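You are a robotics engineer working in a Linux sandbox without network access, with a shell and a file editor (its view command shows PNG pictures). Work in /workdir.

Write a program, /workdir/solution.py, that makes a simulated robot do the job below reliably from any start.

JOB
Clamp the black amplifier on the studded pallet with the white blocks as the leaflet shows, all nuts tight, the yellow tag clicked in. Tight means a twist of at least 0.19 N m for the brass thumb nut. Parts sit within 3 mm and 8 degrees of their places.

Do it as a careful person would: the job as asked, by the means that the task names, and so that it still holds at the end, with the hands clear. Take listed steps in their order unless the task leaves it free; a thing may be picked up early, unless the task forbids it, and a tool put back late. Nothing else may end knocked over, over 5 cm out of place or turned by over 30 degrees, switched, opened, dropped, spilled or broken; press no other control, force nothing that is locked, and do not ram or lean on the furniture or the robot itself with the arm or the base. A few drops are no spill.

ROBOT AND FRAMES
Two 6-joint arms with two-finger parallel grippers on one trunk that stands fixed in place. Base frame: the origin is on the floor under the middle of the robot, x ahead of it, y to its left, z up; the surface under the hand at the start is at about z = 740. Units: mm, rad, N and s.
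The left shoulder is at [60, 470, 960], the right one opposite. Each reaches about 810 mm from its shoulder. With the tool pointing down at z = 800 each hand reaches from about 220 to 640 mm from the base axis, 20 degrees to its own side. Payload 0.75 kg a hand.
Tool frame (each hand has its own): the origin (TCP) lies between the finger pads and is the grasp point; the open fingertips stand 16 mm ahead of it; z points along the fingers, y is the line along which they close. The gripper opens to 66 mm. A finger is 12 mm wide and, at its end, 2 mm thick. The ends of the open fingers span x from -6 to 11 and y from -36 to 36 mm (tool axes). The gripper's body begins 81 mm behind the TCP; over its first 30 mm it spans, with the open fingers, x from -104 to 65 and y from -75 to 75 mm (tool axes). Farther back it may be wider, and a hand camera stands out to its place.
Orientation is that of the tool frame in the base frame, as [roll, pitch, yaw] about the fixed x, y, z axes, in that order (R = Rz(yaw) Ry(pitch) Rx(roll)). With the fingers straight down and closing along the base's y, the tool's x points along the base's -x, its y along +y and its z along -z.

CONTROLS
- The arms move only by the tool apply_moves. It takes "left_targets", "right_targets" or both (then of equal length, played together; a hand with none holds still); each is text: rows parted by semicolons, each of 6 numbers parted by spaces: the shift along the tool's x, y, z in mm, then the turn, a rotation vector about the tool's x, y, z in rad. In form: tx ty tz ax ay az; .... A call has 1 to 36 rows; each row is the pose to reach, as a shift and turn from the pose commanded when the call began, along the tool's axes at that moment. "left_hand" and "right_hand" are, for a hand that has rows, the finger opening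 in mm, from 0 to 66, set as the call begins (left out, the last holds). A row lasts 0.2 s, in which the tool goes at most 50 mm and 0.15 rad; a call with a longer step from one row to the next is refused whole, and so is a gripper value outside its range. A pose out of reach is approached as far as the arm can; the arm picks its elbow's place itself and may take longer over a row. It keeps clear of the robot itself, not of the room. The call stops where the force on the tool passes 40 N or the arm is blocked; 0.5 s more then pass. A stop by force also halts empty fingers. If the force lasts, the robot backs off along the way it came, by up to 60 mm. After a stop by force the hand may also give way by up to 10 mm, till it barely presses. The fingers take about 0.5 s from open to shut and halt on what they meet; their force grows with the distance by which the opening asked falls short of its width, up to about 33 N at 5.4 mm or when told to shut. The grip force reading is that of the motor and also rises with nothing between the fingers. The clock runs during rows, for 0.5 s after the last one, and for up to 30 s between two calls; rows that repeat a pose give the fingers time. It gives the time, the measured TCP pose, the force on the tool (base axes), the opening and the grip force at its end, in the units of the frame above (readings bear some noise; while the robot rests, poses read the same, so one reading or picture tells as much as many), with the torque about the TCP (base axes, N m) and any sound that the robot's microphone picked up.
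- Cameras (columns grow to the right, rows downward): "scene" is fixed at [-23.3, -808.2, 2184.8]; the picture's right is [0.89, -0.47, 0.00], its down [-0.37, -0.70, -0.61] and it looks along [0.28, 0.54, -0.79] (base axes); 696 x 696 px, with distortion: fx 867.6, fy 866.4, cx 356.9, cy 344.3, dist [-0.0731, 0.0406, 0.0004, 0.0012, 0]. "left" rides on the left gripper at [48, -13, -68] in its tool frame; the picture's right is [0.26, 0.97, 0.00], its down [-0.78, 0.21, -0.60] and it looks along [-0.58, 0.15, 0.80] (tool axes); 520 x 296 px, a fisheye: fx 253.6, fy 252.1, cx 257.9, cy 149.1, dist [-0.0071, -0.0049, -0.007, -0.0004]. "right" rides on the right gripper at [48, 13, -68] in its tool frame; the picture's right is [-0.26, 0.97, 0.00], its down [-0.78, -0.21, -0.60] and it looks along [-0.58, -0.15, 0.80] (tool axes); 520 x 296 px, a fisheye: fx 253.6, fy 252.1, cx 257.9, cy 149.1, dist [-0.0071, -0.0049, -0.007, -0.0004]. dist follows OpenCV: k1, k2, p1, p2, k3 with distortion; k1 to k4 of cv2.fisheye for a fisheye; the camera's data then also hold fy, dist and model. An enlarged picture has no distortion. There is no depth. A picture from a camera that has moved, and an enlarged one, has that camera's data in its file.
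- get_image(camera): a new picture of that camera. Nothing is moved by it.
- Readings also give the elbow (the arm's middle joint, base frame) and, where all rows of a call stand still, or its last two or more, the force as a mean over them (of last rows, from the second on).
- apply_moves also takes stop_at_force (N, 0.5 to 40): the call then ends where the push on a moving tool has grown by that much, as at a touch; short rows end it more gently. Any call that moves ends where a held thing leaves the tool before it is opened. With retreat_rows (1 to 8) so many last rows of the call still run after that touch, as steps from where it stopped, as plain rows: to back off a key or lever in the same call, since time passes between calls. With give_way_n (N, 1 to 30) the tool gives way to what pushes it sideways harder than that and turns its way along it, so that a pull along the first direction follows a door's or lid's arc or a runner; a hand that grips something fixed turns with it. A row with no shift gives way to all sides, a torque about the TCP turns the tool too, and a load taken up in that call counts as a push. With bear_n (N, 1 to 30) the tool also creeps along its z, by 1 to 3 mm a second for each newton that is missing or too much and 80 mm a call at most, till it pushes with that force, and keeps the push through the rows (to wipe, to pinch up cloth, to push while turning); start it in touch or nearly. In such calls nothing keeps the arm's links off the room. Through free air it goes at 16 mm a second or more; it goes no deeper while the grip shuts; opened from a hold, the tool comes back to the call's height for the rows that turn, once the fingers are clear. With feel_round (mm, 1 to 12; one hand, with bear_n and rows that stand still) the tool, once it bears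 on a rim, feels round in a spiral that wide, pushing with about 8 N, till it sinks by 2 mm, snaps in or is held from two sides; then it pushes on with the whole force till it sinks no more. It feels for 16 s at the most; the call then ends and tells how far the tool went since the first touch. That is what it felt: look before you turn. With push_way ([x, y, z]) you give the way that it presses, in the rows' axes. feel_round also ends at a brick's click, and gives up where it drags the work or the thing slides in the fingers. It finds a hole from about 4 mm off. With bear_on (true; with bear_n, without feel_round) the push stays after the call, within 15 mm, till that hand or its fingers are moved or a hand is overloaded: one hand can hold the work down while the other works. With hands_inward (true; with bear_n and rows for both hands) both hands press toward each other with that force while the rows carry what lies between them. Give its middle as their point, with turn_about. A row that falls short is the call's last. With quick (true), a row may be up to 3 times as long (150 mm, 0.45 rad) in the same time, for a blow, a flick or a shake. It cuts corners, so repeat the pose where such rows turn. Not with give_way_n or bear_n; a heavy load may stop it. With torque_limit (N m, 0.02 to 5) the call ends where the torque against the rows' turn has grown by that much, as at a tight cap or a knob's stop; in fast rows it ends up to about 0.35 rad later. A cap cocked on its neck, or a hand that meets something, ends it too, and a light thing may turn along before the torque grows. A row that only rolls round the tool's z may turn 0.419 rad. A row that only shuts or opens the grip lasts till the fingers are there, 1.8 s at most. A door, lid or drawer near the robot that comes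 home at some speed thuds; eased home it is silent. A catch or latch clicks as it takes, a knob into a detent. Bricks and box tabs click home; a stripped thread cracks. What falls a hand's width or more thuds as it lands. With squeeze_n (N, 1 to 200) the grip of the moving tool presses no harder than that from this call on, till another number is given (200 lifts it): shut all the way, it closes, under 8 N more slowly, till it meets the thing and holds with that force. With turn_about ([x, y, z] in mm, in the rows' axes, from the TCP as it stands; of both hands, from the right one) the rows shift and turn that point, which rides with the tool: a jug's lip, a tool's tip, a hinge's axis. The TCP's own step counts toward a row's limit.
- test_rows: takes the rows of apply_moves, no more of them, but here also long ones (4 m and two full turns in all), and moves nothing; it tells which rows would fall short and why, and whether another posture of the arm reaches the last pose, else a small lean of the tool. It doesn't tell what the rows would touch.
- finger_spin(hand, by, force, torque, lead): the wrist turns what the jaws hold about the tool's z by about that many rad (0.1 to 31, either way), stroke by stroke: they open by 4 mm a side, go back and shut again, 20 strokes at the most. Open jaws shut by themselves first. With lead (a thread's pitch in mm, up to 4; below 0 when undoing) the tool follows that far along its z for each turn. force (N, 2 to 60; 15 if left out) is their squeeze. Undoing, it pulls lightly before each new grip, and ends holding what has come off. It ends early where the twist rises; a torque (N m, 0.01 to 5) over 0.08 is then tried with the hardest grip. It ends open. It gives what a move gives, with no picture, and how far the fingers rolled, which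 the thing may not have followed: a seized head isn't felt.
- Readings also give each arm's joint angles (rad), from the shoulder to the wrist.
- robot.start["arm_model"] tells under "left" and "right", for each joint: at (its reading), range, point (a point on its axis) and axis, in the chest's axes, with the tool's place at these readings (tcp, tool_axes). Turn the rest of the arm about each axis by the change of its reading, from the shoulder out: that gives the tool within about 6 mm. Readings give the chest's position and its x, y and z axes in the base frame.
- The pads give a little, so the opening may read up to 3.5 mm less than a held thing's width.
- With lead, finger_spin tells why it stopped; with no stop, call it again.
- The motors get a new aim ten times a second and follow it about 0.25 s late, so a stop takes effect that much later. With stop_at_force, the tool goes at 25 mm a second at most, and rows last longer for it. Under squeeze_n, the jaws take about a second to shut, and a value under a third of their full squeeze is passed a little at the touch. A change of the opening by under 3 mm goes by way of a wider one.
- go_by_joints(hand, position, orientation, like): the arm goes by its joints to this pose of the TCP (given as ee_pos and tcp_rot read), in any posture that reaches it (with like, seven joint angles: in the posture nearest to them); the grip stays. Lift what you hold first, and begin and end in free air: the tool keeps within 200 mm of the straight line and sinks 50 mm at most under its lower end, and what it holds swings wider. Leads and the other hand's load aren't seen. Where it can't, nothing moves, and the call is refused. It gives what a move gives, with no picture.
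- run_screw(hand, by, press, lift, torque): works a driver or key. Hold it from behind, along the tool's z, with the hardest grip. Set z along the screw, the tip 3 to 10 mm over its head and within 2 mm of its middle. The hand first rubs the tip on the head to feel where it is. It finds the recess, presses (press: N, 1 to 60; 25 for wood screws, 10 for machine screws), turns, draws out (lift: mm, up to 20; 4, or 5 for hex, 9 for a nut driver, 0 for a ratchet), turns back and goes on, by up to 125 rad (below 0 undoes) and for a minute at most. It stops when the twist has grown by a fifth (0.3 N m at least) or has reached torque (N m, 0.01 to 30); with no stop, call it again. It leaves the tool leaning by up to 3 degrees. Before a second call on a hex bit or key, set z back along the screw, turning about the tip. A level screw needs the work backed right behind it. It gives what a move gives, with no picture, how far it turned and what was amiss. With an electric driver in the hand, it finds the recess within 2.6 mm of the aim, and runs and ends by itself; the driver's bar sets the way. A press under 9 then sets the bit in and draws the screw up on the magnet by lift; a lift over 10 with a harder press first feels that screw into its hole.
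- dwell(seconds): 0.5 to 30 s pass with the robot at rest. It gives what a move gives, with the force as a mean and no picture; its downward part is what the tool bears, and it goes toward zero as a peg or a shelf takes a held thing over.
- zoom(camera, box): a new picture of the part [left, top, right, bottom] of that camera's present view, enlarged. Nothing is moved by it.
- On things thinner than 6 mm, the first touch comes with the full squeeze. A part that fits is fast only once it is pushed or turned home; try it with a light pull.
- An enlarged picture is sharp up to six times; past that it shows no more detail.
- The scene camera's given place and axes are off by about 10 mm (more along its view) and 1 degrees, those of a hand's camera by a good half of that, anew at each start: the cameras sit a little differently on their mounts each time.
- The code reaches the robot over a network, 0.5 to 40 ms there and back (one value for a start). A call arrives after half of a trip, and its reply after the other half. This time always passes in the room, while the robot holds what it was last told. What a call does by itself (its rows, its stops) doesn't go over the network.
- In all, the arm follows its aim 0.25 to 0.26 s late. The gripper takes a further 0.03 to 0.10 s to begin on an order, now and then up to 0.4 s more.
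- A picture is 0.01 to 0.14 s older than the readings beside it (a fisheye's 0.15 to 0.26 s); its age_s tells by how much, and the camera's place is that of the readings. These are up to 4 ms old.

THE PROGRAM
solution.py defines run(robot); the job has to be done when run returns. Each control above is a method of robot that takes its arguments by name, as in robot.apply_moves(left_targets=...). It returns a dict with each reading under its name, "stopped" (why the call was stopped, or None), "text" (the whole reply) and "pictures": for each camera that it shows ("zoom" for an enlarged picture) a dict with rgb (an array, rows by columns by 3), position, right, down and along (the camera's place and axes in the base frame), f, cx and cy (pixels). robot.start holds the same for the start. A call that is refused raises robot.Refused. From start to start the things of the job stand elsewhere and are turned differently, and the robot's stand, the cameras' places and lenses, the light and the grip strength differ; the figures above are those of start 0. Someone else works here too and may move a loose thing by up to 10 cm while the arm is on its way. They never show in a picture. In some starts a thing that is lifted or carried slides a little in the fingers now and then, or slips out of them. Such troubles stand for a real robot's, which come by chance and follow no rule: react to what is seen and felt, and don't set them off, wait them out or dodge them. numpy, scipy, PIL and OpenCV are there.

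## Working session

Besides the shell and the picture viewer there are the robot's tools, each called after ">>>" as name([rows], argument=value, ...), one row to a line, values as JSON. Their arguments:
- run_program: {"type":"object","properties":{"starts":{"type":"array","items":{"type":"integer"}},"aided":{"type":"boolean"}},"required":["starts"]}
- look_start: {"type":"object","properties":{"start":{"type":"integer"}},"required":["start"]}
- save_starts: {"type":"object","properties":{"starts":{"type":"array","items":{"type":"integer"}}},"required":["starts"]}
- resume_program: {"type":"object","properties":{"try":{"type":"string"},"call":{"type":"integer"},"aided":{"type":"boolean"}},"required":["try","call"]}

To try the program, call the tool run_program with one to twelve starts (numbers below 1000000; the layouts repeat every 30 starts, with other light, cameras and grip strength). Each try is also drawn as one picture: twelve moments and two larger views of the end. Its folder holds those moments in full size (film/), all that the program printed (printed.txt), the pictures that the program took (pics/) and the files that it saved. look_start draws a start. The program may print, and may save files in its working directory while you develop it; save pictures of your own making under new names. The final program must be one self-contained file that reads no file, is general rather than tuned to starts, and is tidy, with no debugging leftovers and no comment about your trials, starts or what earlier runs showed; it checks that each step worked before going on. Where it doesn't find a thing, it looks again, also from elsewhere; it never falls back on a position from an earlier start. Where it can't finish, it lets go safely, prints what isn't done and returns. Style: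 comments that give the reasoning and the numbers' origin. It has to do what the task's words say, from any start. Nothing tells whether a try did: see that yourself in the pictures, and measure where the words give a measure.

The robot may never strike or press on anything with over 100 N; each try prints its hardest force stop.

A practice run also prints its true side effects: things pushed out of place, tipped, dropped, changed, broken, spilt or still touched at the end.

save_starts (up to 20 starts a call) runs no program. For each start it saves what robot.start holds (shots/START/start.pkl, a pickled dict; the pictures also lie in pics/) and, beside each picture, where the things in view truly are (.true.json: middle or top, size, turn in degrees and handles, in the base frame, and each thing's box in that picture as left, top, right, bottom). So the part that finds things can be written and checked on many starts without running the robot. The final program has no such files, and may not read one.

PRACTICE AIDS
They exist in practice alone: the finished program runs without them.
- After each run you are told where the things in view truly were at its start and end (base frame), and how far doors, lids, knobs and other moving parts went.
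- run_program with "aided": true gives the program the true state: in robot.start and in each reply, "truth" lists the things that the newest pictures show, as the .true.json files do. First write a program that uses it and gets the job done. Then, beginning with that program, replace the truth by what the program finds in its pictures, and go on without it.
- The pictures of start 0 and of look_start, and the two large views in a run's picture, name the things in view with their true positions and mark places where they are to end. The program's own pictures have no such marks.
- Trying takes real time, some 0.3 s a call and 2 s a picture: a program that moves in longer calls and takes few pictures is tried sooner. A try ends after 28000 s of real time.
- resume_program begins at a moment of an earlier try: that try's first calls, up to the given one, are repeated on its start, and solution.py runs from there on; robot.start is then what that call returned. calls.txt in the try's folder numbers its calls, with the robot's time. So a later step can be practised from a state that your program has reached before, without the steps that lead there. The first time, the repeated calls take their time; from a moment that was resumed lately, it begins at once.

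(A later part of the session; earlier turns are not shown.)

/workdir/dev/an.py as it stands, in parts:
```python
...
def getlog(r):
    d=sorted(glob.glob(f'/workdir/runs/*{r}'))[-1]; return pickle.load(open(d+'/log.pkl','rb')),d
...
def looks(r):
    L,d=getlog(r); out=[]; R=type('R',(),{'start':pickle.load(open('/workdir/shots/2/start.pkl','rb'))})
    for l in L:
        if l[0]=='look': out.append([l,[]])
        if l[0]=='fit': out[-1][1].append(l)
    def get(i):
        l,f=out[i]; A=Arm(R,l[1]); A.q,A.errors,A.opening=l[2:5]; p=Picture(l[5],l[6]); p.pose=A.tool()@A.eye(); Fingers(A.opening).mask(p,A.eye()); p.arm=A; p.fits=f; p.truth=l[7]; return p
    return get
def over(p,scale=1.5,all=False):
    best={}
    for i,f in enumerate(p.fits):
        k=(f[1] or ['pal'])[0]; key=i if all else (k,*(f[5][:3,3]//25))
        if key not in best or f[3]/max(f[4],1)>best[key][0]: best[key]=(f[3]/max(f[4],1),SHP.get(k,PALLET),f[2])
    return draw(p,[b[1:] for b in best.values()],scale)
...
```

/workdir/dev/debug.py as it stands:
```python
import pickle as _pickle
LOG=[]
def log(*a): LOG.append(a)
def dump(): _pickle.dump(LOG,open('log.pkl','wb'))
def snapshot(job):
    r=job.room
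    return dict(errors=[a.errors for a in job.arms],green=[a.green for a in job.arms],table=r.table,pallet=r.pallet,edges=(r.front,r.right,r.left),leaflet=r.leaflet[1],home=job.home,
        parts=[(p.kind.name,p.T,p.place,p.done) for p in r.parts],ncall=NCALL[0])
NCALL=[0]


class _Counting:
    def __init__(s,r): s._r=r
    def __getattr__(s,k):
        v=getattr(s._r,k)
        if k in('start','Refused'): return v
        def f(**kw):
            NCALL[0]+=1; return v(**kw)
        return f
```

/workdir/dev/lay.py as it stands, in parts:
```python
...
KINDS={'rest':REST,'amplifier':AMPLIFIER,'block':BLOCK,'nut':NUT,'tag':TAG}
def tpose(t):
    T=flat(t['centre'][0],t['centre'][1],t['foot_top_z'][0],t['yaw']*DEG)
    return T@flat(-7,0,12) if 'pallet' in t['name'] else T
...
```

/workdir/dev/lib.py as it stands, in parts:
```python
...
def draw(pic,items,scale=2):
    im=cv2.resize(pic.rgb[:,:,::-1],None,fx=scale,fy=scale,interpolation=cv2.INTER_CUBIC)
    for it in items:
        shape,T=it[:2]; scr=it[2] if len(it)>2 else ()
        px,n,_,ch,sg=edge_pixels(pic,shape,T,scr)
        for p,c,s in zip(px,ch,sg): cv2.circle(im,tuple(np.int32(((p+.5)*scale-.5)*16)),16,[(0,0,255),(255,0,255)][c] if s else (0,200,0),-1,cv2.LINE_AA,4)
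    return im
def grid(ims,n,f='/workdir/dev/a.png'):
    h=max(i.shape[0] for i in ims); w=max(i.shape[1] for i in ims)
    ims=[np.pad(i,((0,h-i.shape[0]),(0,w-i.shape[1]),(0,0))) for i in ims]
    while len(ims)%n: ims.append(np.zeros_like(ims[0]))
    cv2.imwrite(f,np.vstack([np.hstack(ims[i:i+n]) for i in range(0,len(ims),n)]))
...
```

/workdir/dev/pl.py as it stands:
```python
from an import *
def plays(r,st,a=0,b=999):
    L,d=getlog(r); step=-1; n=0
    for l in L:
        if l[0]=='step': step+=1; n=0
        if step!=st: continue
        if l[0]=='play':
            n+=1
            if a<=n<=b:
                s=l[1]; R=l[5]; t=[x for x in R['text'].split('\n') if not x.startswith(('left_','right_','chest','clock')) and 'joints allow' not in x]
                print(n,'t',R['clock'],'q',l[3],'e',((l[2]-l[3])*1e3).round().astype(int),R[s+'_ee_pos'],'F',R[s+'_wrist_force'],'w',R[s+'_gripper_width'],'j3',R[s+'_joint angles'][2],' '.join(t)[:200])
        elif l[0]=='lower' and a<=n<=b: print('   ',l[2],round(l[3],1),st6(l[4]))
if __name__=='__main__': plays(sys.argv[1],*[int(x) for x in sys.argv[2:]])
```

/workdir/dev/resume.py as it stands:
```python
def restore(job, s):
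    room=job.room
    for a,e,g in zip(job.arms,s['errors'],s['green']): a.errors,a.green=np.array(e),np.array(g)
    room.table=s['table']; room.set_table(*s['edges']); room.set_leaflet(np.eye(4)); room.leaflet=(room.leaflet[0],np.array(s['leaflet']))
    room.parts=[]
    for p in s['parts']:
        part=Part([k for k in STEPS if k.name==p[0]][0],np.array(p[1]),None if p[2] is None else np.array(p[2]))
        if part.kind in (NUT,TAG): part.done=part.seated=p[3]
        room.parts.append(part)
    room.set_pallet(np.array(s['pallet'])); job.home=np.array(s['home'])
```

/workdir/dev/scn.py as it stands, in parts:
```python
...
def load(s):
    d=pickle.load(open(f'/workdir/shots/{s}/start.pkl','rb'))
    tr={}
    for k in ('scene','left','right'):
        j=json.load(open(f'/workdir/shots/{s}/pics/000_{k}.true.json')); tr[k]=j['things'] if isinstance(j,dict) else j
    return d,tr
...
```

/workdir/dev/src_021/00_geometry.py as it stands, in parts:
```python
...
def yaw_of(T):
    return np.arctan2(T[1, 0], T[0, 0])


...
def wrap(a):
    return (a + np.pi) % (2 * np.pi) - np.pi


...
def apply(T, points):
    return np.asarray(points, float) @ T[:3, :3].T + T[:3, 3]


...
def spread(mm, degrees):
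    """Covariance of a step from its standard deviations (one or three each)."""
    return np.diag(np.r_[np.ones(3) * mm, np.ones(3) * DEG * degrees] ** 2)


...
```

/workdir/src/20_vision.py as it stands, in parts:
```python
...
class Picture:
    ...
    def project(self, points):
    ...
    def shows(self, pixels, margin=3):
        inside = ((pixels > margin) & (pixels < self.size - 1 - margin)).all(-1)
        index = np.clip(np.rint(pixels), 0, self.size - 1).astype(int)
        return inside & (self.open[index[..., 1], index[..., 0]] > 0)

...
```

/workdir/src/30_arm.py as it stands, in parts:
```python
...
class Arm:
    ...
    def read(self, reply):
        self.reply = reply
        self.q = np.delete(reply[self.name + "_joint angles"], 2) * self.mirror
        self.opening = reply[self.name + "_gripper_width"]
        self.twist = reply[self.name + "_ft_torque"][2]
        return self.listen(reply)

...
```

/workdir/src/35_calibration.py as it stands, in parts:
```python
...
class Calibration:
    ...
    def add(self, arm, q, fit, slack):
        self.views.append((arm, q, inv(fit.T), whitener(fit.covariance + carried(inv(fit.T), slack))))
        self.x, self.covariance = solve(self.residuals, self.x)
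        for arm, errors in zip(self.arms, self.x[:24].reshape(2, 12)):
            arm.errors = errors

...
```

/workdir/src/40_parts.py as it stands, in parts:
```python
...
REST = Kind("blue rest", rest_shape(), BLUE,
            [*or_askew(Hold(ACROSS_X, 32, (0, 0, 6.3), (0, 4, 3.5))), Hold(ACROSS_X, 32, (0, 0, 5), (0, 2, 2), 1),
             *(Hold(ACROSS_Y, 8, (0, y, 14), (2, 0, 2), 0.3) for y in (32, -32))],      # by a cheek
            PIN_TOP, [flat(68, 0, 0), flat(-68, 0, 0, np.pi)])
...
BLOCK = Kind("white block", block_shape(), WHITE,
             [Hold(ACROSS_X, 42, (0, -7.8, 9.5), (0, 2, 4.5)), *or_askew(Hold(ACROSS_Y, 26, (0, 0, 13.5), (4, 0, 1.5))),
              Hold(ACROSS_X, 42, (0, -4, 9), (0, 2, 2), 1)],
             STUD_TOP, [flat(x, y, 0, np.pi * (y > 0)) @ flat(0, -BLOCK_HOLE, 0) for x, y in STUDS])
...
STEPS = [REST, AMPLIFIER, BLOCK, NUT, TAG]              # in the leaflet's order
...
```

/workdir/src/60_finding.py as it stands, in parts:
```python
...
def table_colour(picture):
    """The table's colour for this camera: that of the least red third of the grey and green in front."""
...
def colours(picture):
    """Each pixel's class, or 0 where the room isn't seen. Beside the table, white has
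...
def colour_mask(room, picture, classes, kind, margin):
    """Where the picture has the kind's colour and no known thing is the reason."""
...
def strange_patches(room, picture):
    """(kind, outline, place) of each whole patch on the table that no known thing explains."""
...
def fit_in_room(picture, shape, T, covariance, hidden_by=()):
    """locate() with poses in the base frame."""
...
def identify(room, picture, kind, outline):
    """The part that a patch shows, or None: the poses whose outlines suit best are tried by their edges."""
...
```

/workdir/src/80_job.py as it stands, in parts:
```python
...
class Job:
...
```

View /workdir/dev/a.png

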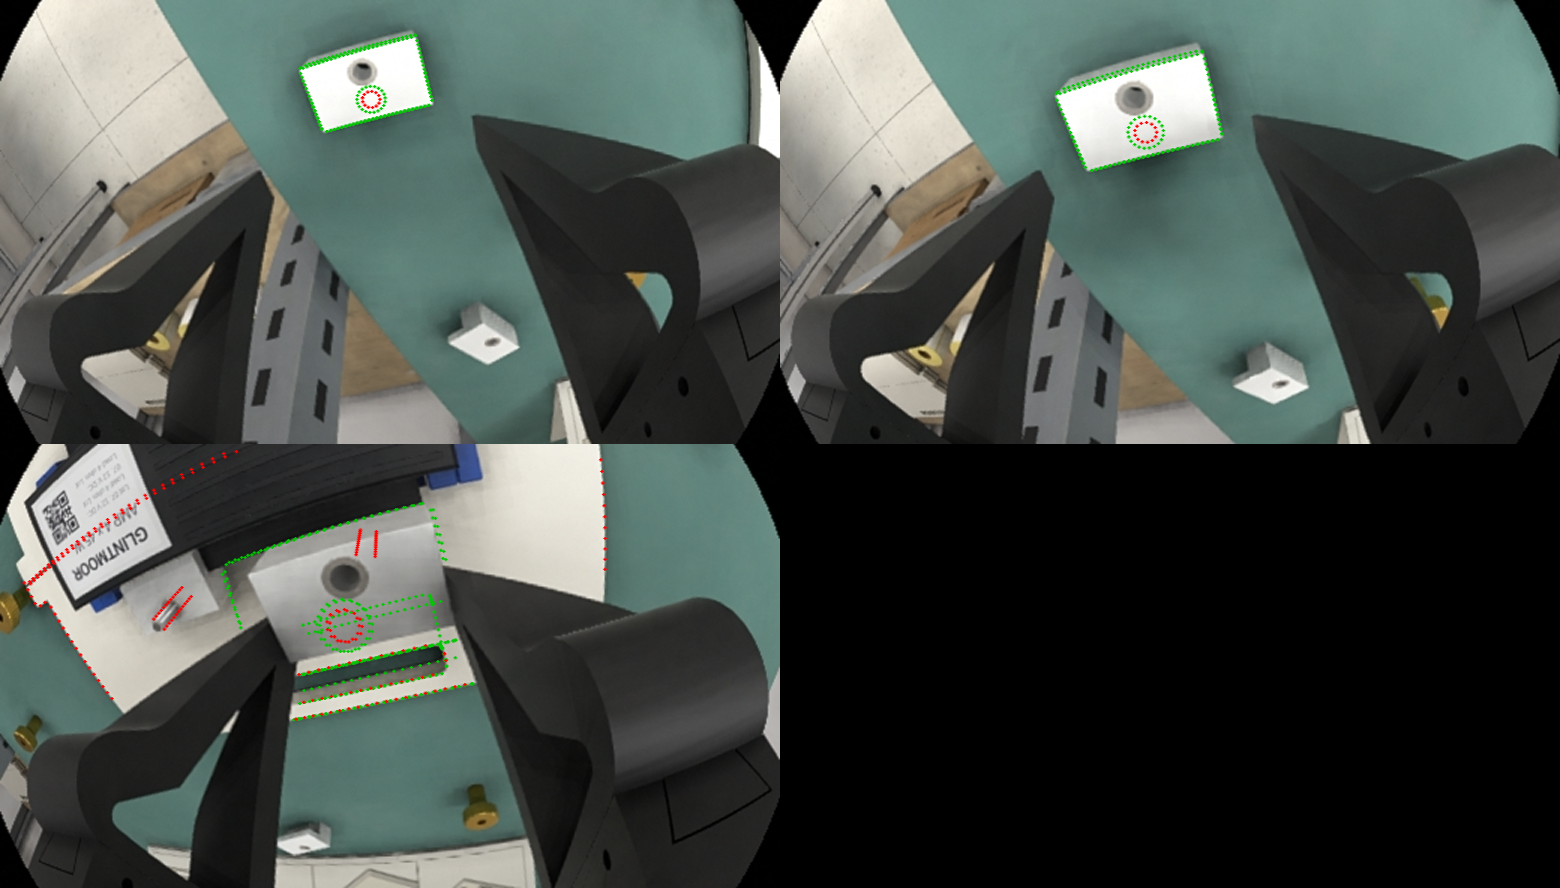

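```bash
cd /workdir/dev; cat > /tmp/d.py <<'EOF'
from an import *
L,d=getlog('027_start103'); g=looks('027_start103'); n=-1; keep=[]
for l in L:
    if l[0]=='look': n+=1
    if l[0]=='step': print('step',n,[(p[0][-4:],p[1][:2,3].round().astype(int).tolist()) for p in l[3]['parts']]); break
for i in range(30,n+1):
    p=g(i); px=p.project(apply(inv(p.pose),[[310,322,750]]))
    if p.shows(px)[0]: print(i,p.arm.name,p.lens,px.round(),[( (f[1]or['pal'])[0][-4:],round(f[3]/max(f[4],1),2)) for f in p.fits][:14]); keep.append(i)
grid([over(g(i),1.2 if g(i).lens else .6) for i in keep[:4]+[61,62]],3)
EOF
PYTHONPATH=.:$PYTHONPATH python /tmp/d.py
```

```text
step 58 [('rest', [314, 143]), ('fier', [491, 274]), (' tag', [675, 251]), ('lock', [556, -337]), (' nut', [504, -275]), (' nut', [562, -289]), ('lock', [345, -335]), ('lock', [372, -265]), ('lock', [304, -126]), (' nut', [470, -219]), (' nut', [559, -224])]
30 left fisheye [[338.  12.]] []
36 left fisheye [[227.   6.]] []
38 left fisheye [[206. 114.]] []
39 right fisheye [[365. 215.]] []
49 right fisheye [[297. 243.]] []
57 left fisheye [[272.  21.]] []
```

View /workdir/dev/a.png

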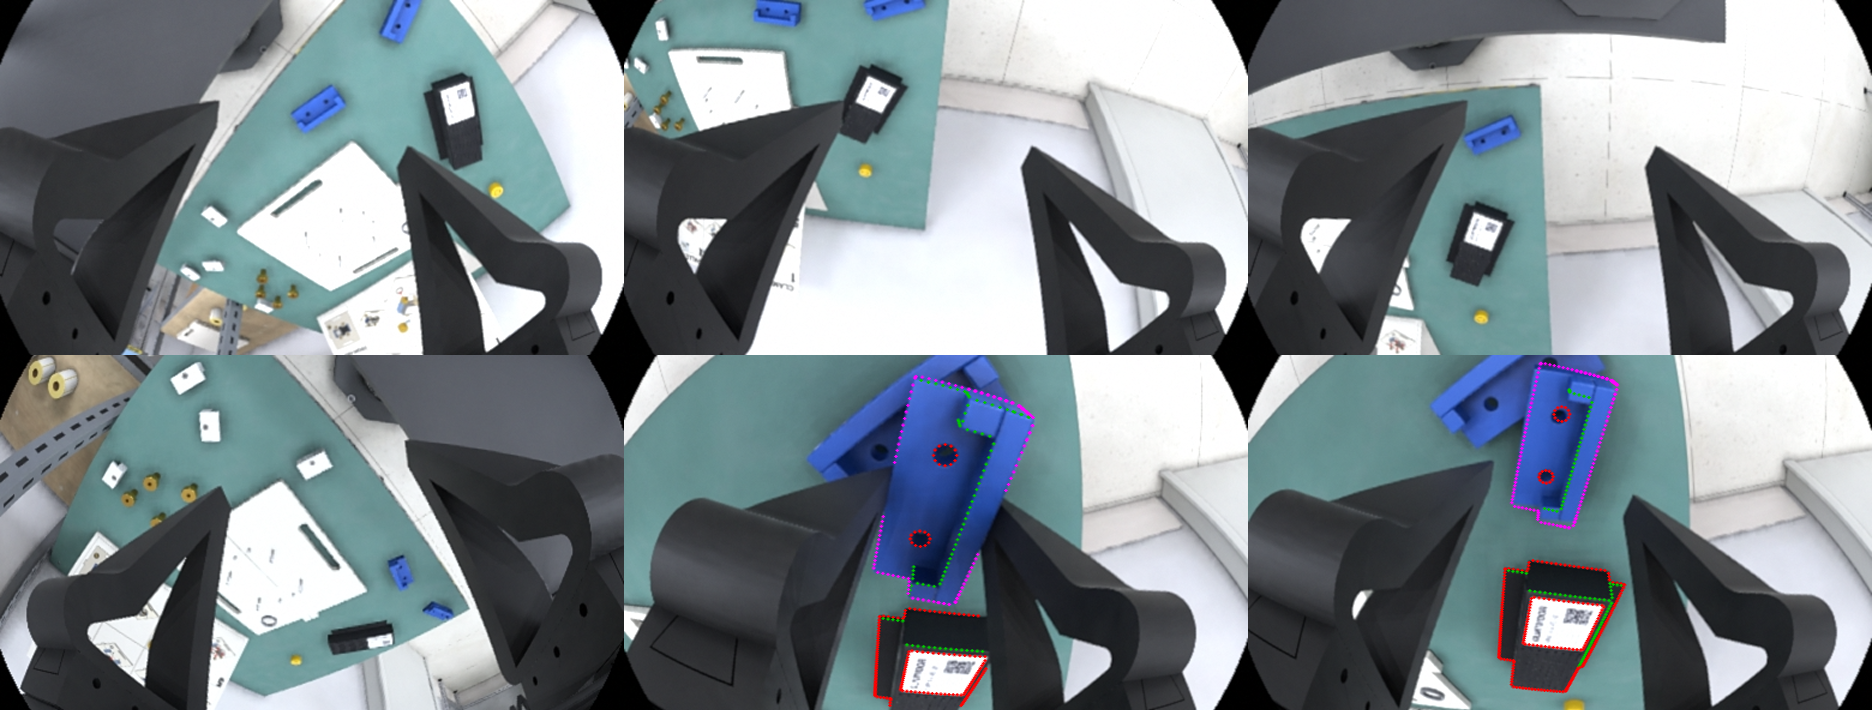

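```bash
cd /workdir/dev; cat > room_of.py <<'EOF'
from an import *
exec(open('resume.py').read())
def room_of(r,step=0):
    L,d=getlog(r); s=[l for l in L if l[0]=='step'][step][3]
    R=type('R',(),{'start':pickle.load(open('/workdir/shots/2/start.pkl','rb'))}); J=Job(R); restore(J,s); return J
EOF
cat > /tmp/d.py <<'EOF'
from room_of import *
r='027_start103'; J=room_of(r); room=J.room; g=looks(r)
print(room.front,room.right,room.left,room.table,room.leaflet[1][:3,3])
p=g(38); print([(k.name,pl.round()) for k,o,pl in strange_patches(room,p)])
cl=colours(p); m=colour_mask(room,p,cl,REST,2); print(cv2.connectedComponentsWithStats(m)[2])
cols=np.array([[0,0,0],[0,160,0],[255,255,255],[60,60,60],[255,0,0],[0,200,255],[150,150,150]],np.uint8)
grid([cv2.resize(cols[colours(g(i))],None,fx=1.3,fy=1.3,interpolation=0) for i in (38,39)],2)
for r in sorted(glob.glob('/workdir/runs/027*')):
    s=[l for l in getlog(r[-12:].strip('/'))[0] if l[0]=='step'][0][3]; print(r[-3:],s['edges'],len(s['parts']),s['ncall'],end='; ')
EOF
PYTHONPATH=.:$PYTHONPATH python /tmp/d.py
```

```text
244.0 -390.0 384.0 740.1864063813597 [700.   -99.   740.19]
[]
[[     0      0    520    296 153055]
 [   180     96     47     33    865]]
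100 (np.float64(256.0), np.float64(-339.0), np.float64(438.0)) 12 95; 101 (np.float64(295.0), np.float64(-387.0), np.float64(393.0)) 12 99; 102 (np.float64(193.0), np.float64(-390.0), np.float64(384.0)) 12 126; 103 (np.float64(244.0), np.float64(-390.0), np.float64(384.0)) 11 124; 104 (np.float64(244.0), np.float64(-492.0), np.float64(285.0)) 12 102; 106 (np.float64(244.0), np.float64(-339.0), np.float64(438.0)) 13 135; 109 (np.float64(202.0), np.float64(-444.0), np.float64(333.0)) 12 95; 112 (np.float64(247.0), np.float64(-339.0), np.float64(435.0)) 12 95; 115 (np.float64(244.0), np.float64(-435.0), np.float64(342.0)) 12 95; t94 (np.float64(250.0), np.float64(-495.0), np.float64(288.0)) 12 92; t96 (np.float64(238.0), np.float64(-333.0), np.float64(444.0)) 12 97; t99 (np.float64(247.0), np.float64(-291.0), np.float64(486.0)) 12 97; 
```

View /workdir/dev/a.png

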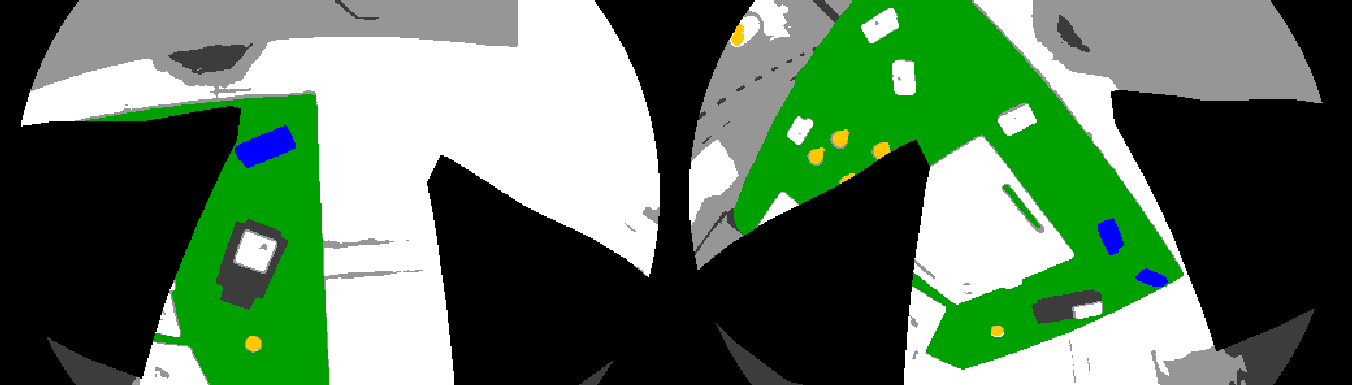

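```bash
cd /workdir/dev; for s in 96 99 100 101 102 106 109 115; do echo == $s; python an2.py 027_start$s | grep -v '^027' | grep -B1 -A1 '!!' | grep -v '^--' | cut -c1-330; done
```

```text
== 96
#2 t=287 c131 p54 rest l [707, 360]>[443, 292] ln22 wait  FORGET blue rest
  !! a blue rest isn't where it was
#3 t=301 c137 p55 
== 99
#1 t=252 c109 p50 rest l [305, 399]>[413, 49] ln0  
  !! a blue rest isn't where it was
#2 t=265 c115 p51 
#7 t=421 c202 p69 block r [491, -106]>[367, 77] ln22   <load 0.93 [-1, -2, 2, 1, 2, 1]>
  !! the white block doesn't go into its place
#8 t=453 c216 p72  <load 0.95 [1, 2, -2, -1, -1, -1]>
== 100
#2 t=289 c131 p52 rest l [630, 148]>[311, -134] ln30 wait  <load 0.92 [1, 1, -1, 0, -1, 1]>
  !! there is no room to put the blue rest down
#3 t=314 c144 p55  <load 0.88 [0, 0, 0, 0, 0, 0]>
#9 t=515 c244 p74 block r [670, -222]>[449, -92] ln21 wait 
  !! a white block isn't where it was
#10 t=540 c252 p75 
#15 t=771 c365 p105 
  !! no way is found to move a white block
#16 t=780 c369 p105 
#18 t=866 c405 p119 block r [332, -145]>[396, -153] ln45 wait 
  !! a white block isn't where it was
#19 t=892 c412 p120 
#24 t=1174 c577 p145 nut r [597, -264]>[432, 47] ln15   route(-8) FORGET thumb nut
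  !! a thumb nut isn't where it was
#25 t=1199 c588 p147  route(-4)
== 101
#11 t=596 c305 p86 block r [511, -231]>[399, -198] ln0 wait 
  !! a white block isn't where it was
#12 t=618 c311 p87 
== 102
#1 t=342 c149 p66 rest l [590, 63]>[279, -24] ln22 wait  <load 0.77 [3, 4, -1, 2, 0, -1]>
  !! there is no room to put the blue rest down
#2 t=373 c162 p69  <load 0.94 [0, 0, 1, -2, 1, 0]>
#12 t=782 c367 p107 block r [296, -108]>[375, -104] ln45 wait 
  !! a white block isn't where it was
#13 t=805 c373 p108 
#16 t=896 c421 p119 nut r [310, -238]>[314, 46] ln0  
  !! the right arm was stopped: stopped in row 14 (right hand): the held thing left the tool; t <lost thumb nut [311. -78. 824.]>
#17 t=929 c437 p121 
#28 t=1779 c907 p183 tag l [666, 252]>[423, 213] ln15   <load 0.91 [-1, 0, 0, 0, 1, 0]> entry=4.0(-1.9,1.9) pressed=3.5(0.1,0.8) home=3.6(-0.9,1.0) pressed home=3.7(0.1,0.1) <load 0.91 [0, 0, 0, 0, 0, 0]> entry=4.0(-1.0,-0.1) pressed=4.1(-0.7,-0.7) {[-0.6, 0.4, 0.0]} felt=4.4(-0.3,-0.8) <load 0.91 [0, 0, 0, 0, 0, 0]> entry=3.4(-
  !! the yellow tag doesn't go into its place
#29 t=1866 c958 p189  <load 0.97 [0, 0, 1, 0, -1, 0]>
== 106
#9 t=598 c288 p98 block l [466, 338]>[459, 157] ln15   FORGET white block
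  !! a white block isn't where it was
#10 t=619 c295 p99 
#11 t=619 c295 p99 block l [483, 357]>[372, 160] ln8   FORGET white block
  !! a white block isn't where it was
#12 t=634 c302 p100 
== 109
#8 t=553 c266 p76 block r [510, -389]>[303, 107] ln15 wait  FORGET white block
  !! a white block isn't where it was
#9 t=573 c274 p78 
== 115
#1 t=258 c109 p48 rest l [300, 214]>[384, 54] ln0  
  !! the left arm was stopped: stopped in row 5 (left hand): the held thing left the tool; the  <lost blue rest [302. 217. 783.]>
#2 t=286 c122 p50 
```

```bash
cd /workdir/dev; for s in 94 96 99 100 101 102 106 109 112 115; do echo -n "$s: "; python an2.py 027_start$s | grep -oE ' W[0-9]+:[0-9.]+|click[^>]*|heard: [a-z]+|cam=[^ ]*|felt[^(]*|pressed[^(]*' | tr '\n' ' '; echo; done; python an2.py 027_start94 | tail -6 | cut -c1-700
```

```text
94:  W4:0.45  W3:0.38  W4:0.43  W5:0.43 heard: snap click 6 True [0.6, -0.3, -0.0] 
96: pressed home=0.8  W4:0.43 pressed=1.0  W3:0.38 pressed home=-0.2  W4:0.38  W4:0.41 heard: snap click 6 True [1.2, -3.0, -2.0] 
99: pressed=2.0 pressed=33.7 felt=1.7 pressed=9.7 felt=-1.0  W4:0.40  W1:0.38 pressed=1.7  W8:0.41  W5:0.40 pressed=3.8 felt=0.2 heard: snap heard: pop 
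100: pressed home=2.6 pressed home=2.6 pressed home=2.4  W4:0.38 pressed=8.2 felt=4.6 felt home=-3.4  W6:0.41  W2:0.39  W8:0.38 heard: snap 
101: pressed=1.3  W3:0.39  W3:0.38 pressed=-0.3  W5:0.44  W7:0.42 pressed=4.3 felt=1.1 heard: snap 
102:  W2:0.54 pressed=7.0 felt=-0.4  W1:0.47  W4:0.38  W1:0.40 pressed=3.5 pressed home=3.7 pressed=4.1 felt=4.4 pressed home=3.9 pressed home=3.1 heard: snap click 6 True [1.1, -1.5, -0.3] 
106: pressed home=2.0 cam=2.5(0.3,1.0) pressed home=2.4 pressed=5.8 felt=-2.6  W4:0.39  W4:0.43  W3:0.40 pressed=6.5 felt=-1.5  W2:0.39 pressed=3.1 heard: snap click 6 True [1.4, -0.3, -0.9] 
109: pressed=33.7 felt=1.5 pressed=31.7 felt=1.0  W4:0.38  W3:0.41  W3:0.49  W3:0.40 heard: snap 
112: pressed=5.7 felt=-2.4 pressed=32.3 felt=32.5 pressed=32.8 felt=32.1 pressed=31.5 felt=-0.7 pressed=32.1 felt=12.0 pressed=33.5 felt=33.6 pressed=33.9 felt=1.5 pressed=6.8 felt=-0.5  W4:0.45  W1:0.45  W2:0.40  W2:0.40 heard: snap click 6 True [0.3, -0.9, -0.9] 
115: pressed=26.4 cam=1.4(0.0,-1.1) pressed=26.4  W4:0.38  W4:0.45 pressed=1.8  W2:0.42  W4:0.41 pressed=4.4 felt=0.3 heard: snap click 6 True [-1.5, -1.9, -3.1] 
#16 t=1190 c618 p123 nut r [620, -243]>[456, -167] ln8   <load 0.81 [-1, 0, -1, 0, 2, 0]> entry=2.3(0.2,0.4) home=-0.8(-0.8,-0.3) FIT[0.2, 0.3, 0.1]1d 0.79
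#17 t=1226 c642 p127  <nut 0.78 [0.8, 0.4, -0.4]> s23.7 <nut 0.74 [0.6, 0.2, -0.3]> s22.8 <nut 0.74 [0.6, 0.3, -0.3]> s22.0 <nut 0.76 [0.7, 0.3, -0.3]> s21.2 <nut 0.72 [0.7, 0.3, -0.5]> s20.4 <nut 0.76 [0.6, 0.3, -0.3]> s19.5 <nut 0.74 [0.6, 0.4, -0.4]> s18.7 <nut 0.7 [0.6, 0.3, -0.4]> s18.5!-1.5 <nut 0.71 [0.2, 0.0, 0.3]> W5:0.43 s18.5w21.5
#18 t=1373 c723 p136 tag l [576, 206]>[280, 75] ln0 wait  <load 0.97 [0, 1, -1, 1, 1, 0]>
#19 t=1412 c744 p140 tag r [280, 75]>[515, -202] ln0   <load 0.78 [0, -1, 0, 0, 0, 0]> entry=2.6(-0.6,0.4) home=-0.6(-0.9,0.3) {heard: snap} <click 6 True [0.6, -0.3, -0.0]> FIT[0.2, -0.1, -0.6]0d 0.83
#20 t=1472 c778 p144 
#21 t=1472 c778 p144 
```

```bash
cd /workdir/dev; python an2.py 027_start99 | tail -3 | cut -c1-500; n=$(python an2.py 027_start99 | grep ' tag ' | tail -1 | cut -d' ' -f1 | tr -d '#'); python pl.py 027_start99 $n 9 | cut -c1-330; python an2.py 027_start102 28 31 | cut -c1-900
```

```text
#28 t=1684 c886 p168 
#29 t=1684 c886 p168 
#30 t=1706 c899 p170 
9 t 1666.9 q [-0.99  0.62  1.68 -0.26  0.5   0.47] e [ 6 -7 -1 -9 -3 11] [325.5, 25.2, 786.0] F [0.2, -1.3, 1.5] w 24.7 j3 0.0 
10 t 1668.0 q [-0.98  0.62  1.68 -0.26  0.5   0.48] e [ 4 -8  0 -9 -5  9] [325.7, 26.5, 783.7] F [-0.5, 0.0, 1.3] w 24.7 j3 0.0 
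11 t 1669.1 q [-0.99  0.62  1.68 -0.26  0.5   0.47] e [ -2  -8   0 -14  -6  12] [324.2, 26.2, 783.1] F [0.7, -0.2, 0.9] w 24.7 j3 0.0 
12 t 1670.2 q [-0.98  0.62  1.68 -0.28  0.5   0.48] e [ 3 -8 -4  4 -4  0] [324.3, 26.3, 782.9] F [-0.2, -0.4, 2.1] w 24.7 j3 0.0 
13 t 1671.3 q [-0.98  0.62  1.68 -0.27  0.5   0.48] e [ -5  -8 -13   7  -5 -10] [324.8, 27.3, 782.7] F [-2.5, 3.6, 1.1] w 24.7 j3 0.0 
14 t 1673.5 q [-0.98  0.63  1.68 -0.27  0.48  0.49] e [-4 -1 -6 -6 -2  3] [325.6, 25.4, 778.0] F [-0.8, 1.0, 4.8] w 24.7 j3 0.0 
    entry 3.8 [-0.6, 0.3, -3.8, 0.2, 0.4, 0.3]
15 t 1674.6 q [-0.99  0.63  1.68 -0.26  0.48  0.49] e [ 2 -3  8  2 24  0] [325.7, 25.8, 777.9] F [4.1, -9.1, 5.7] w 24.7 j3 0.0 
    pressed 3.8 [-0.0, 0.5, -3.8, 0.1, 0.6, 0.6]
16 t 1677.9 q [-0.98  0.64  1.68 -0.27  0.47  0.5 ] e [  0 -10   7  10  27  -6] [325.1, 26.6, 774.1] F [-0.8, 0.9, 2.4] w 24.7 j3 0.0 the left tool went since the first touch: [-0.7, 1.0, -4.0] stopped in row 3 (left hand): it sank and bears again, or is held from two sides; the commanded pose is now the measured one
    felt 0.2 [0.1, -0.6, -0.2, -0.0, 0.3, 0.5]
17 t 1678.8 q [-0.98  0.64  1.68 -0.27  0.47  0.5 ] e [  0 -22  -8   0   0  -1] [325.0, 26.5, 774.2] F [-1.6, 1.1, 0.4] w 24.7 j3 0.0 heard: snap
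18 t 1681.2 q [-0.99  0.64  1.68 -0.28  0.47  0.5 ] e [  2 -22  -7   7   0  -5] [324.1, 26.1, 774.3] F [-0.6, 0.4, 0.2] w 41.5 j3 0.0 heard: pop
19 t 1682.3 q [-0.98  0.59  1.71 -0.26  0.5   0.49] e [  6 -36  -2  -7   2   2] [321.7, 33.5, 790.1] F [2.4, -4.0, -3.3] w 41.5 j3 0.0 
20 t 1684.2 q [-0.98  0.51  1.76 -0.24  0.55  0.48] e [  5 -35  -5  -6  -2  -7] [317.6, 45.5, 815.2] F [2.8, -4.4, -2.0] w 41.5 j3 0.0 
027_start102 
#28 t=1779 c907 p183 tag l [666, 252]>[423, 213] ln15   <load 0.91 [-1, 0, 0, 0, 1, 0]> entry=4.0(-1.9,1.9) pressed=3.5(0.1,0.8) home=3.6(-0.9,1.0) pressed home=3.7(0.1,0.1) <load 0.91 [0, 0, 0, 0, 0, 0]> entry=4.0(-1.0,-0.1) pressed=4.1(-0.7,-0.7) {[-0.6, 0.4, 0.0]} felt=4.4(-0.3,-0.8) <load 0.91 [0, 0, 0, 0, 0, 0]> entry=3.4(-1.3,0.2) home=3.0(-0.8,0.2) pressed home=3.9(-0.5,-0.3) <load 0.91 [0, 0, 0, 0, 0, 0]> entry=2.9(-0.2,-0.4) home=3.0(-0.7,-0.1) pressed home=3.1(-0.2,-0.6)
  !! the yellow tag doesn't go into its place
#29 t=1866 c958 p189  <load 0.97 [0, 0, 1, 0, -1, 0]>
#30 t=1882 c967 p191 tag l [433, 300]>[421, 215] ln0   <load 0.78 [1, 1, -1, 1, 1, 0]> entry=2.0(-0.1,0.8) home=-1.0(-0.8,1.1) {heard: snap} <click 6 True [1.1, -1.5, -0.3]> FIT[-0.0, -0.1, -0.2]1d 0.89
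#31 t=1927 c999 p195 
```

```bash
cd /workdir/dev; cat > /tmp/d.py <<'EOF'
from an import *
ims=[]
for r,i in (('100',74),('100',119),('101',86),('102',107),('99',50),('100',146)):
    p=looks('027_start'+r)(i); ims.append(over(p,1.2)); print(r,i,[((f[1]or['pal'])[0][-4:],round(f[3]/max(f[4],1),2),f[4]) for f in p.fits][:10])
grid(ims,3)
EOF
PYTHONPATH=.:$PYTHONPATH python /tmp/d.py
```

```text
100 74 [(' nut', 0.98, 51), ('lock', 0.47, 180), ('lock', 0.48, 180), (' nut', 0.0, 0), (' nut', 0.0, 0), (' nut', 0.97, 33)]
100 119 [('lock', 0.46, 190), ('lock', 0.48, 190)]
101 86 [('lock', 0.58, 190), ('lock', 0.58, 190), (' nut', 0.89, 19), (' nut', 0.84, 19)]
102 107 [('lock', 0.51, 190), ('lock', 0.49, 190)]
99 50 [('fier', 0.78, 172), ('rest', 0.09, 178), ('rest', 0.21, 194)]
100 146 []
```

View /workdir/dev/a.png

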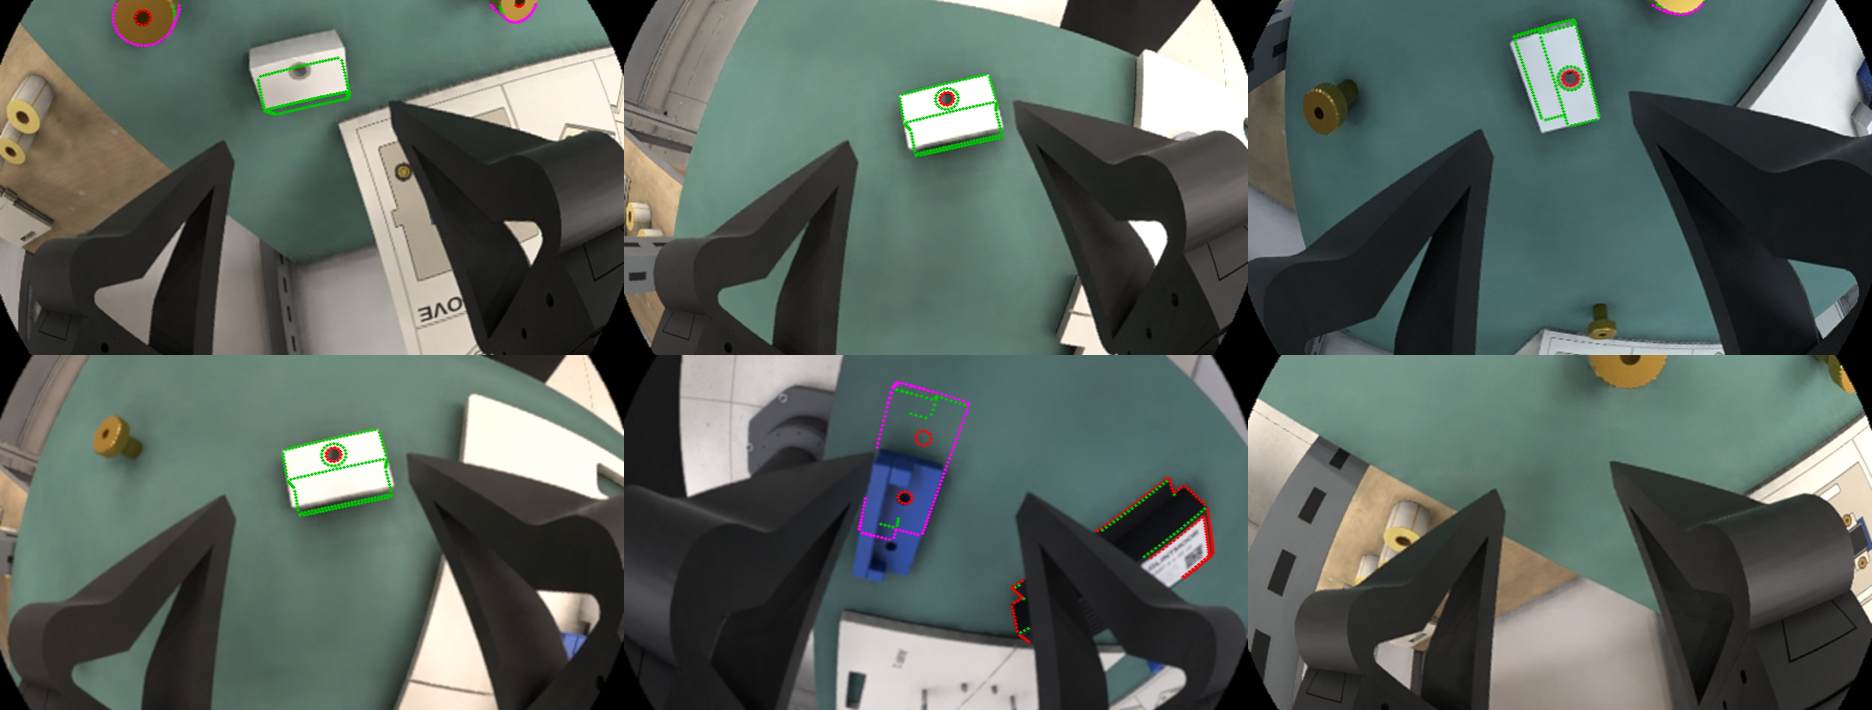

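```bash
cd /workdir/dev; cat > idset.py <<'EOF'
# the zoomed pictures of the first search, with the truth
from room_of import *
from lay import tpose,KINDS
import lib
def cases(r):
    L,d=getlog(r); g=looks(r); J=room_of(r); room=J.room; room.parts=[]; n=-1; out=[]; seen={}
    for l in L:
        if l[0]=='step': break
        if l[0]=='look':
            n+=1
            for t in l[7] or []:
                for k in KINDS:
                    if k in t['name']: seen[(k,*np.round(np.array(t['centre'])/8))]=(KINDS[k].name,tpose(t))
    cal=[l for l in L if l[0]=='cal'][0]; m=-1; after=False
    for l in L:
        if l[0]=='step': break
        after|=l[0]=='cal'
        if l[0]=='look':
            m+=1
            if after and 'model' not in l[5]: out.append(m)
    return room,g,out,list(seen.values())
def judge(kind,T,truth):
    k,U=min(truth,key=lambda t:norm(apply(t[1],[0,0,8])-apply(T,kind.middle)))
    if k!=kind.name or norm(apply(U,kind.middle)-apply(T,kind.middle))>35: return 'false'
    if T[2,2]<0.9: return 'stance'
    if not kind.is_round and abs(wrap(yaw_of(T)-yaw_of(U)))>0.3: return 'turned'
    return 'ok'
if __name__=='__main__':
    import collections; C=collections.Counter(); bad=[]
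    for r in sys.argv[1:]:
        room,g,out,truth=cases(r)
        for i in out:
            p=g(i); room.parts=[]
            for kind in STEPS:
                for other,outline,_ in strange_patches(room,p):
                    if other is kind:
                        part=identify(room,p,kind,outline); room.add(part)
                        v=judge(kind,part.T,truth) if part else 'none'; C[kind.name[-5:],v]+=1
                        if v!='ok': bad.append((r,i,kind.name[-5:],v))
    print(sorted(C.items())); print(bad)
EOF
A=$(cd ../runs; ls -d 027_*); B=$(cd ../runs; ls -d 023_*); (timeout 550 python idset.py $A > /tmp/a.txt 2>&1 & timeout 550 python idset.py $B > /tmp/b.txt 2>&1; wait); cat /tmp/a.txt /tmp/b.txt | cut -c1-1500
```

```text
[((' rest', 'ok'), 25), (('b nut', 'none'), 3), (('b nut', 'ok'), 71), (('block', 'false'), 2), (('block', 'none'), 10), (('block', 'ok'), 56), (('block', 'stance'), 3), (('block', 'turned'), 1), (('ifier', 'none'), 2), (('ifier', 'ok'), 11), (('w tag', 'ok'), 17)]
[('027_start100', 45, 'block', 'stance'), ('027_start101', 35, 'b nut', 'none'), ('027_start101', 36, 'b nut', 'none'), ('027_start101', 37, 'block', 'none'), ('027_start101', 39, 'block', 'stance'), ('027_start101', 47, 'block', 'none'), ('027_start102', 46, 'block', 'stance'), ('027_start104', 48, 'block', 'none'), ('027_start104', 51, 'block', 'turned'), ('027_start106', 31, 'block', 'none'), ('027_start106', 34, 'block', 'none'), ('027_start106', 37, 'block', 'none'), ('027_start106', 38, 'block', 'none'), ('027_start106', 40, 'ifier', 'none'), ('027_start106', 40, 'block', 'none'), ('027_start106', 41, 'block', 'none'), ('027_start106', 43, 'block', 'false'), ('027_start106', 63, 'block', 'none'), ('027_start106', 67, 'ifier', 'none'), ('027_start106', 67, 'block',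 'false'), ('027_start106', 69, 'b nut', 'none')]
[((' rest', 'ok'), 24), (('b nut', 'none'), 2), (('b nut', 'ok'), 67), (('block', 'none'), 2), (('block', 'ok'), 55), (('block', 'stance'), 1), (('block', 'turned'), 1), (('ifier', 'ok'), 12), (('w tag', 'ok'), 17)]
[('023_start70', 39, 'block', 'none'), ('023_start70', 46, 'block', 'stance'), ('023_start71', 35, 'b nut', 'none'), ('023_start71', 36, 'b nut', 'none'), ('023_start73', 42, 'block', 'turned'), ('023_start79', 37, 'block', 'none')]
```

```bash
cd /workdir/dev; cat > /tmp/d.py <<'EOF'
from idset import *
ims=[]
for r,i in (('027_start100',45),('027_start101',39),('027_start102',46),('027_start104',51),('023_start73',42),('027_start101',37),('027_start106',31),('027_start106',40),('027_start106',43),('027_start106',67),('027_start104',48),('027_start101',35)):
    room,g,out,truth=cases(r); p=g(i); it=[]
    for k,U in truth:
        if k=='white block' and p.shows(p.project(apply(inv(p.pose),[U[:3,3]])),60)[0]:
            f=fit_in_room(p,BLOCK.shape,U,spread((6,6,1.5),(.5,.5,4))); it.append((BLOCK.shape,inv(p.pose)@f.T)); print(r,i,'true fit',round(f.share,2),f.visible,'chosen',sorted([(round(f[3]/max(f[4],1),2),f[4]) for f in p.fits])[-3:])
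    im=draw(p,it,1); ims.append(cv2.resize(im,(400,400)))
grid(ims,4)
EOF
PYTHONPATH=.:$PYTHONPATH python /tmp/d.py
```

```text
027_start100 45 true fit 0.98 238 chosen [(0.8, 134), (0.89, 115), (0.91, 114)]
027_start101 39 true fit 0.96 238 chosen [(0.65, 258), (0.8, 223), (0.93, 121)]
027_start102 46 true fit 0.98 238 chosen [(0.72, 249), (0.74, 249), (0.74, 249)]
027_start104 51 true fit 1.0 214 chosen [(0.73, 221), (0.73, 221), (0.73, 221)]
023_start73 42 true fit 1.0 238 chosen [(0.66, 229), (0.69, 229), (0.69, 229)]
027_start104 48 true fit 0.97 238 chosen [(0.61, 229), (0.62, 229), (0.62, 229)]
```

View /workdir/dev/a.png

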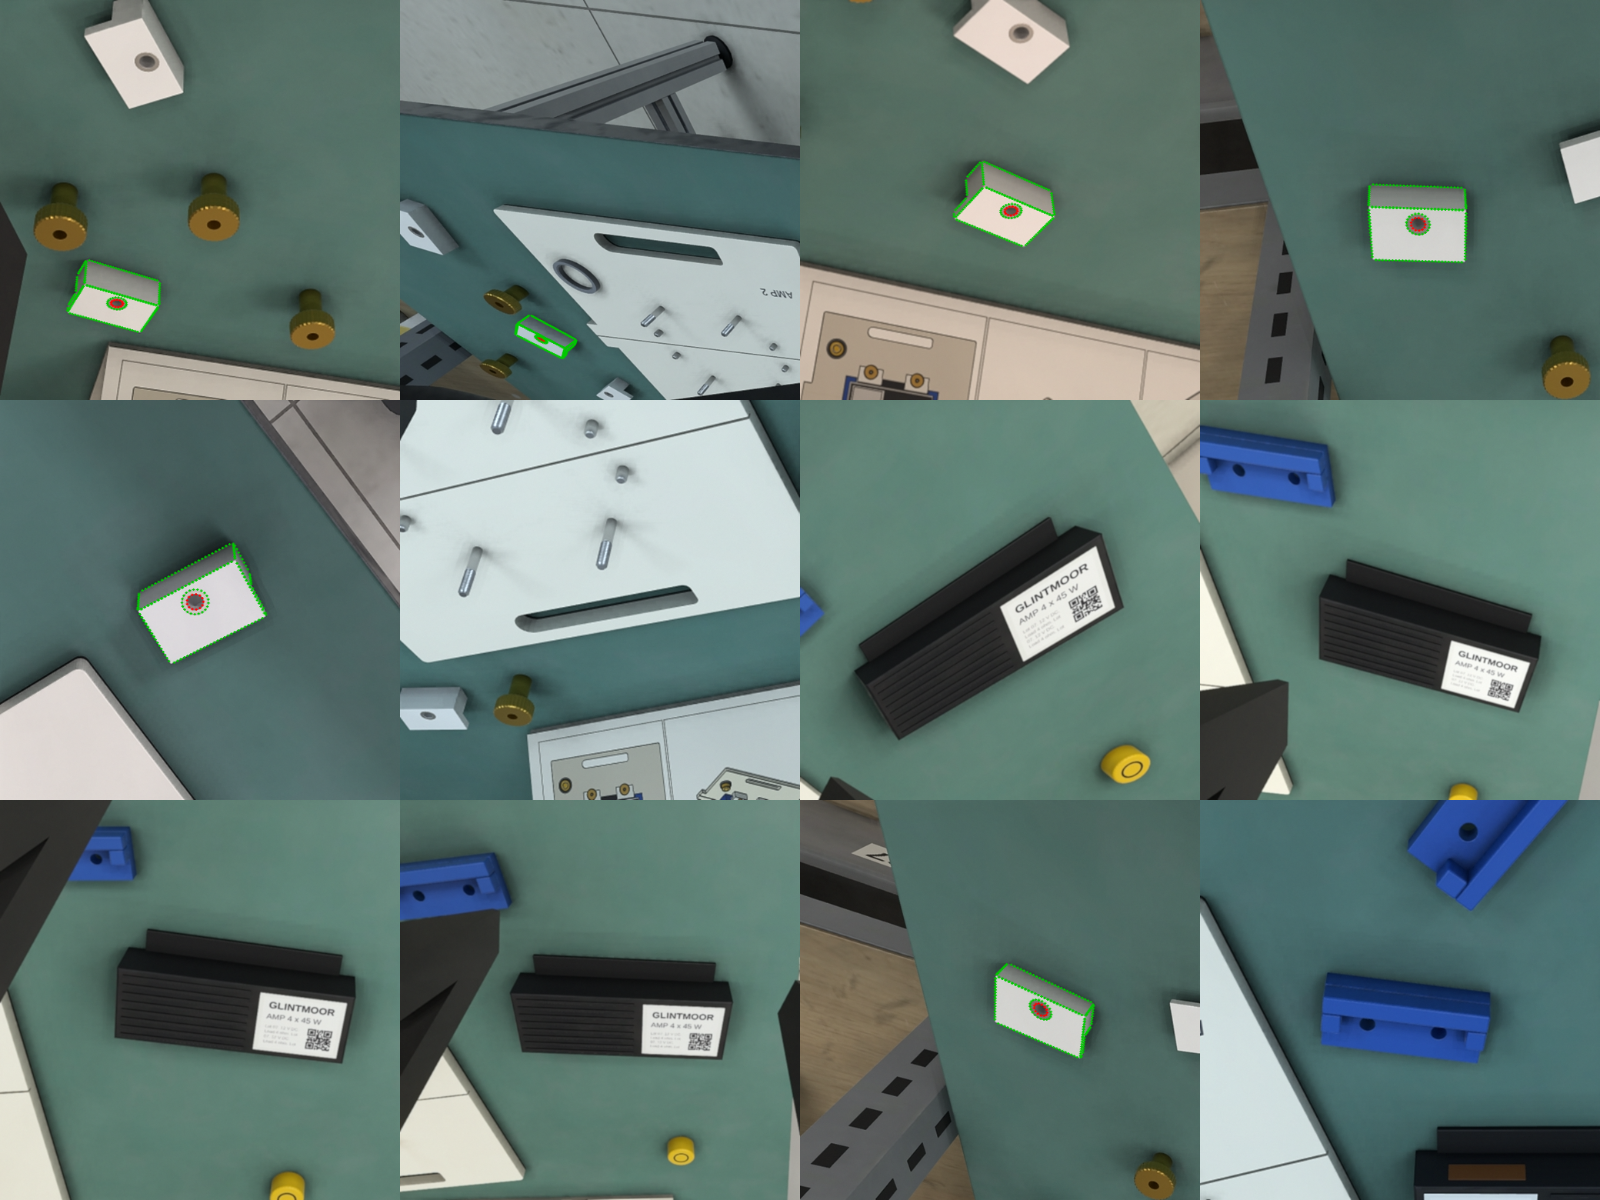

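```bash
cd /workdir/dev; cat > /tmp/d.py <<'EOF'
from idset import *
cols=np.array([[0,0,0],[0,160,0],[255,255,255],[60,60,60],[255,0,0],[0,200,255],[150,150,150]],np.uint8)
ims=[]
for r,i in (('027_start106',31),('027_start106',40),('027_start106',43),('027_start100',45),('027_start104',51),('023_start73',42)):
    room,g,out,truth=cases(r); p=g(i); ims.append(cv2.resize(cols[colours(p)],(330,330),interpolation=0)); print(r,p.green,[(k.name,pl.round()) for k,o,pl in strange_patches(room,p)])
    if i==31:
        print(p.rgb.shape,p.rgb[300,150:400:30].tolist(),p.rgb[30,::100].tolist())
grid(ims,6)
room,g,out,truth=cases('027_start106')
for i in range(0,8): p=g(i); print(i,table_colour(p))
EOF
PYTHONPATH=.:$PYTHONPATH python /tmp/d.py
```

```text
027_start106 [72. 96. 87.] [('yellow tag', array([633., 330., 751.])), ('white block', array([478., 357., 751.]))]
(520, 520, 3) [[25, 25, 25], [20, 23, 23], [36, 36, 36], [42, 41, 41], [48, 49, 46], [237, 237, 230], [234, 234, 229], [56, 56, 52], [92, 124, 112]] [[93, 124, 112], [98, 133, 120], [100, 134, 121], [100, 134, 122], [99, 135, 124], [198, 191, 172]]
027_start106 [72. 96. 87.] [('amplifier', array([430., 317., 751.])), ('white block', array([484., 352., 751.]))]
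027_start106 [72. 96. 87.] [('white block', array([478., 349., 751.]))]
027_start100 [132. 169. 156.] [('thumb nut', array([ 583., -189.,  750.])), ('thumb nut', array([ 608., -262.,  750.])), ('thumb nut', array([ 655., -110.,  750.])), ('white block', array([ 499., -252.,  750.])), ('white block', array([ 670., -224.,  750.]))]
027_start104 [101. 134. 126.] [('white block', array([ 400., -429.,  750.]))]
023_start73 [103. 136. 134.] [('white block', array([ 304., -124.,  752.]))]
0 [72. 96. 87.]
1 [ 84. 112. 102.]
2 [ 84. 113. 103.]
3 [ 85. 114. 103.]
4 [101. 130. 120.]
5 [ 92. 120. 110.]
6 [ 91. 119. 109.]
7 [ 84. 109. 100.]
```

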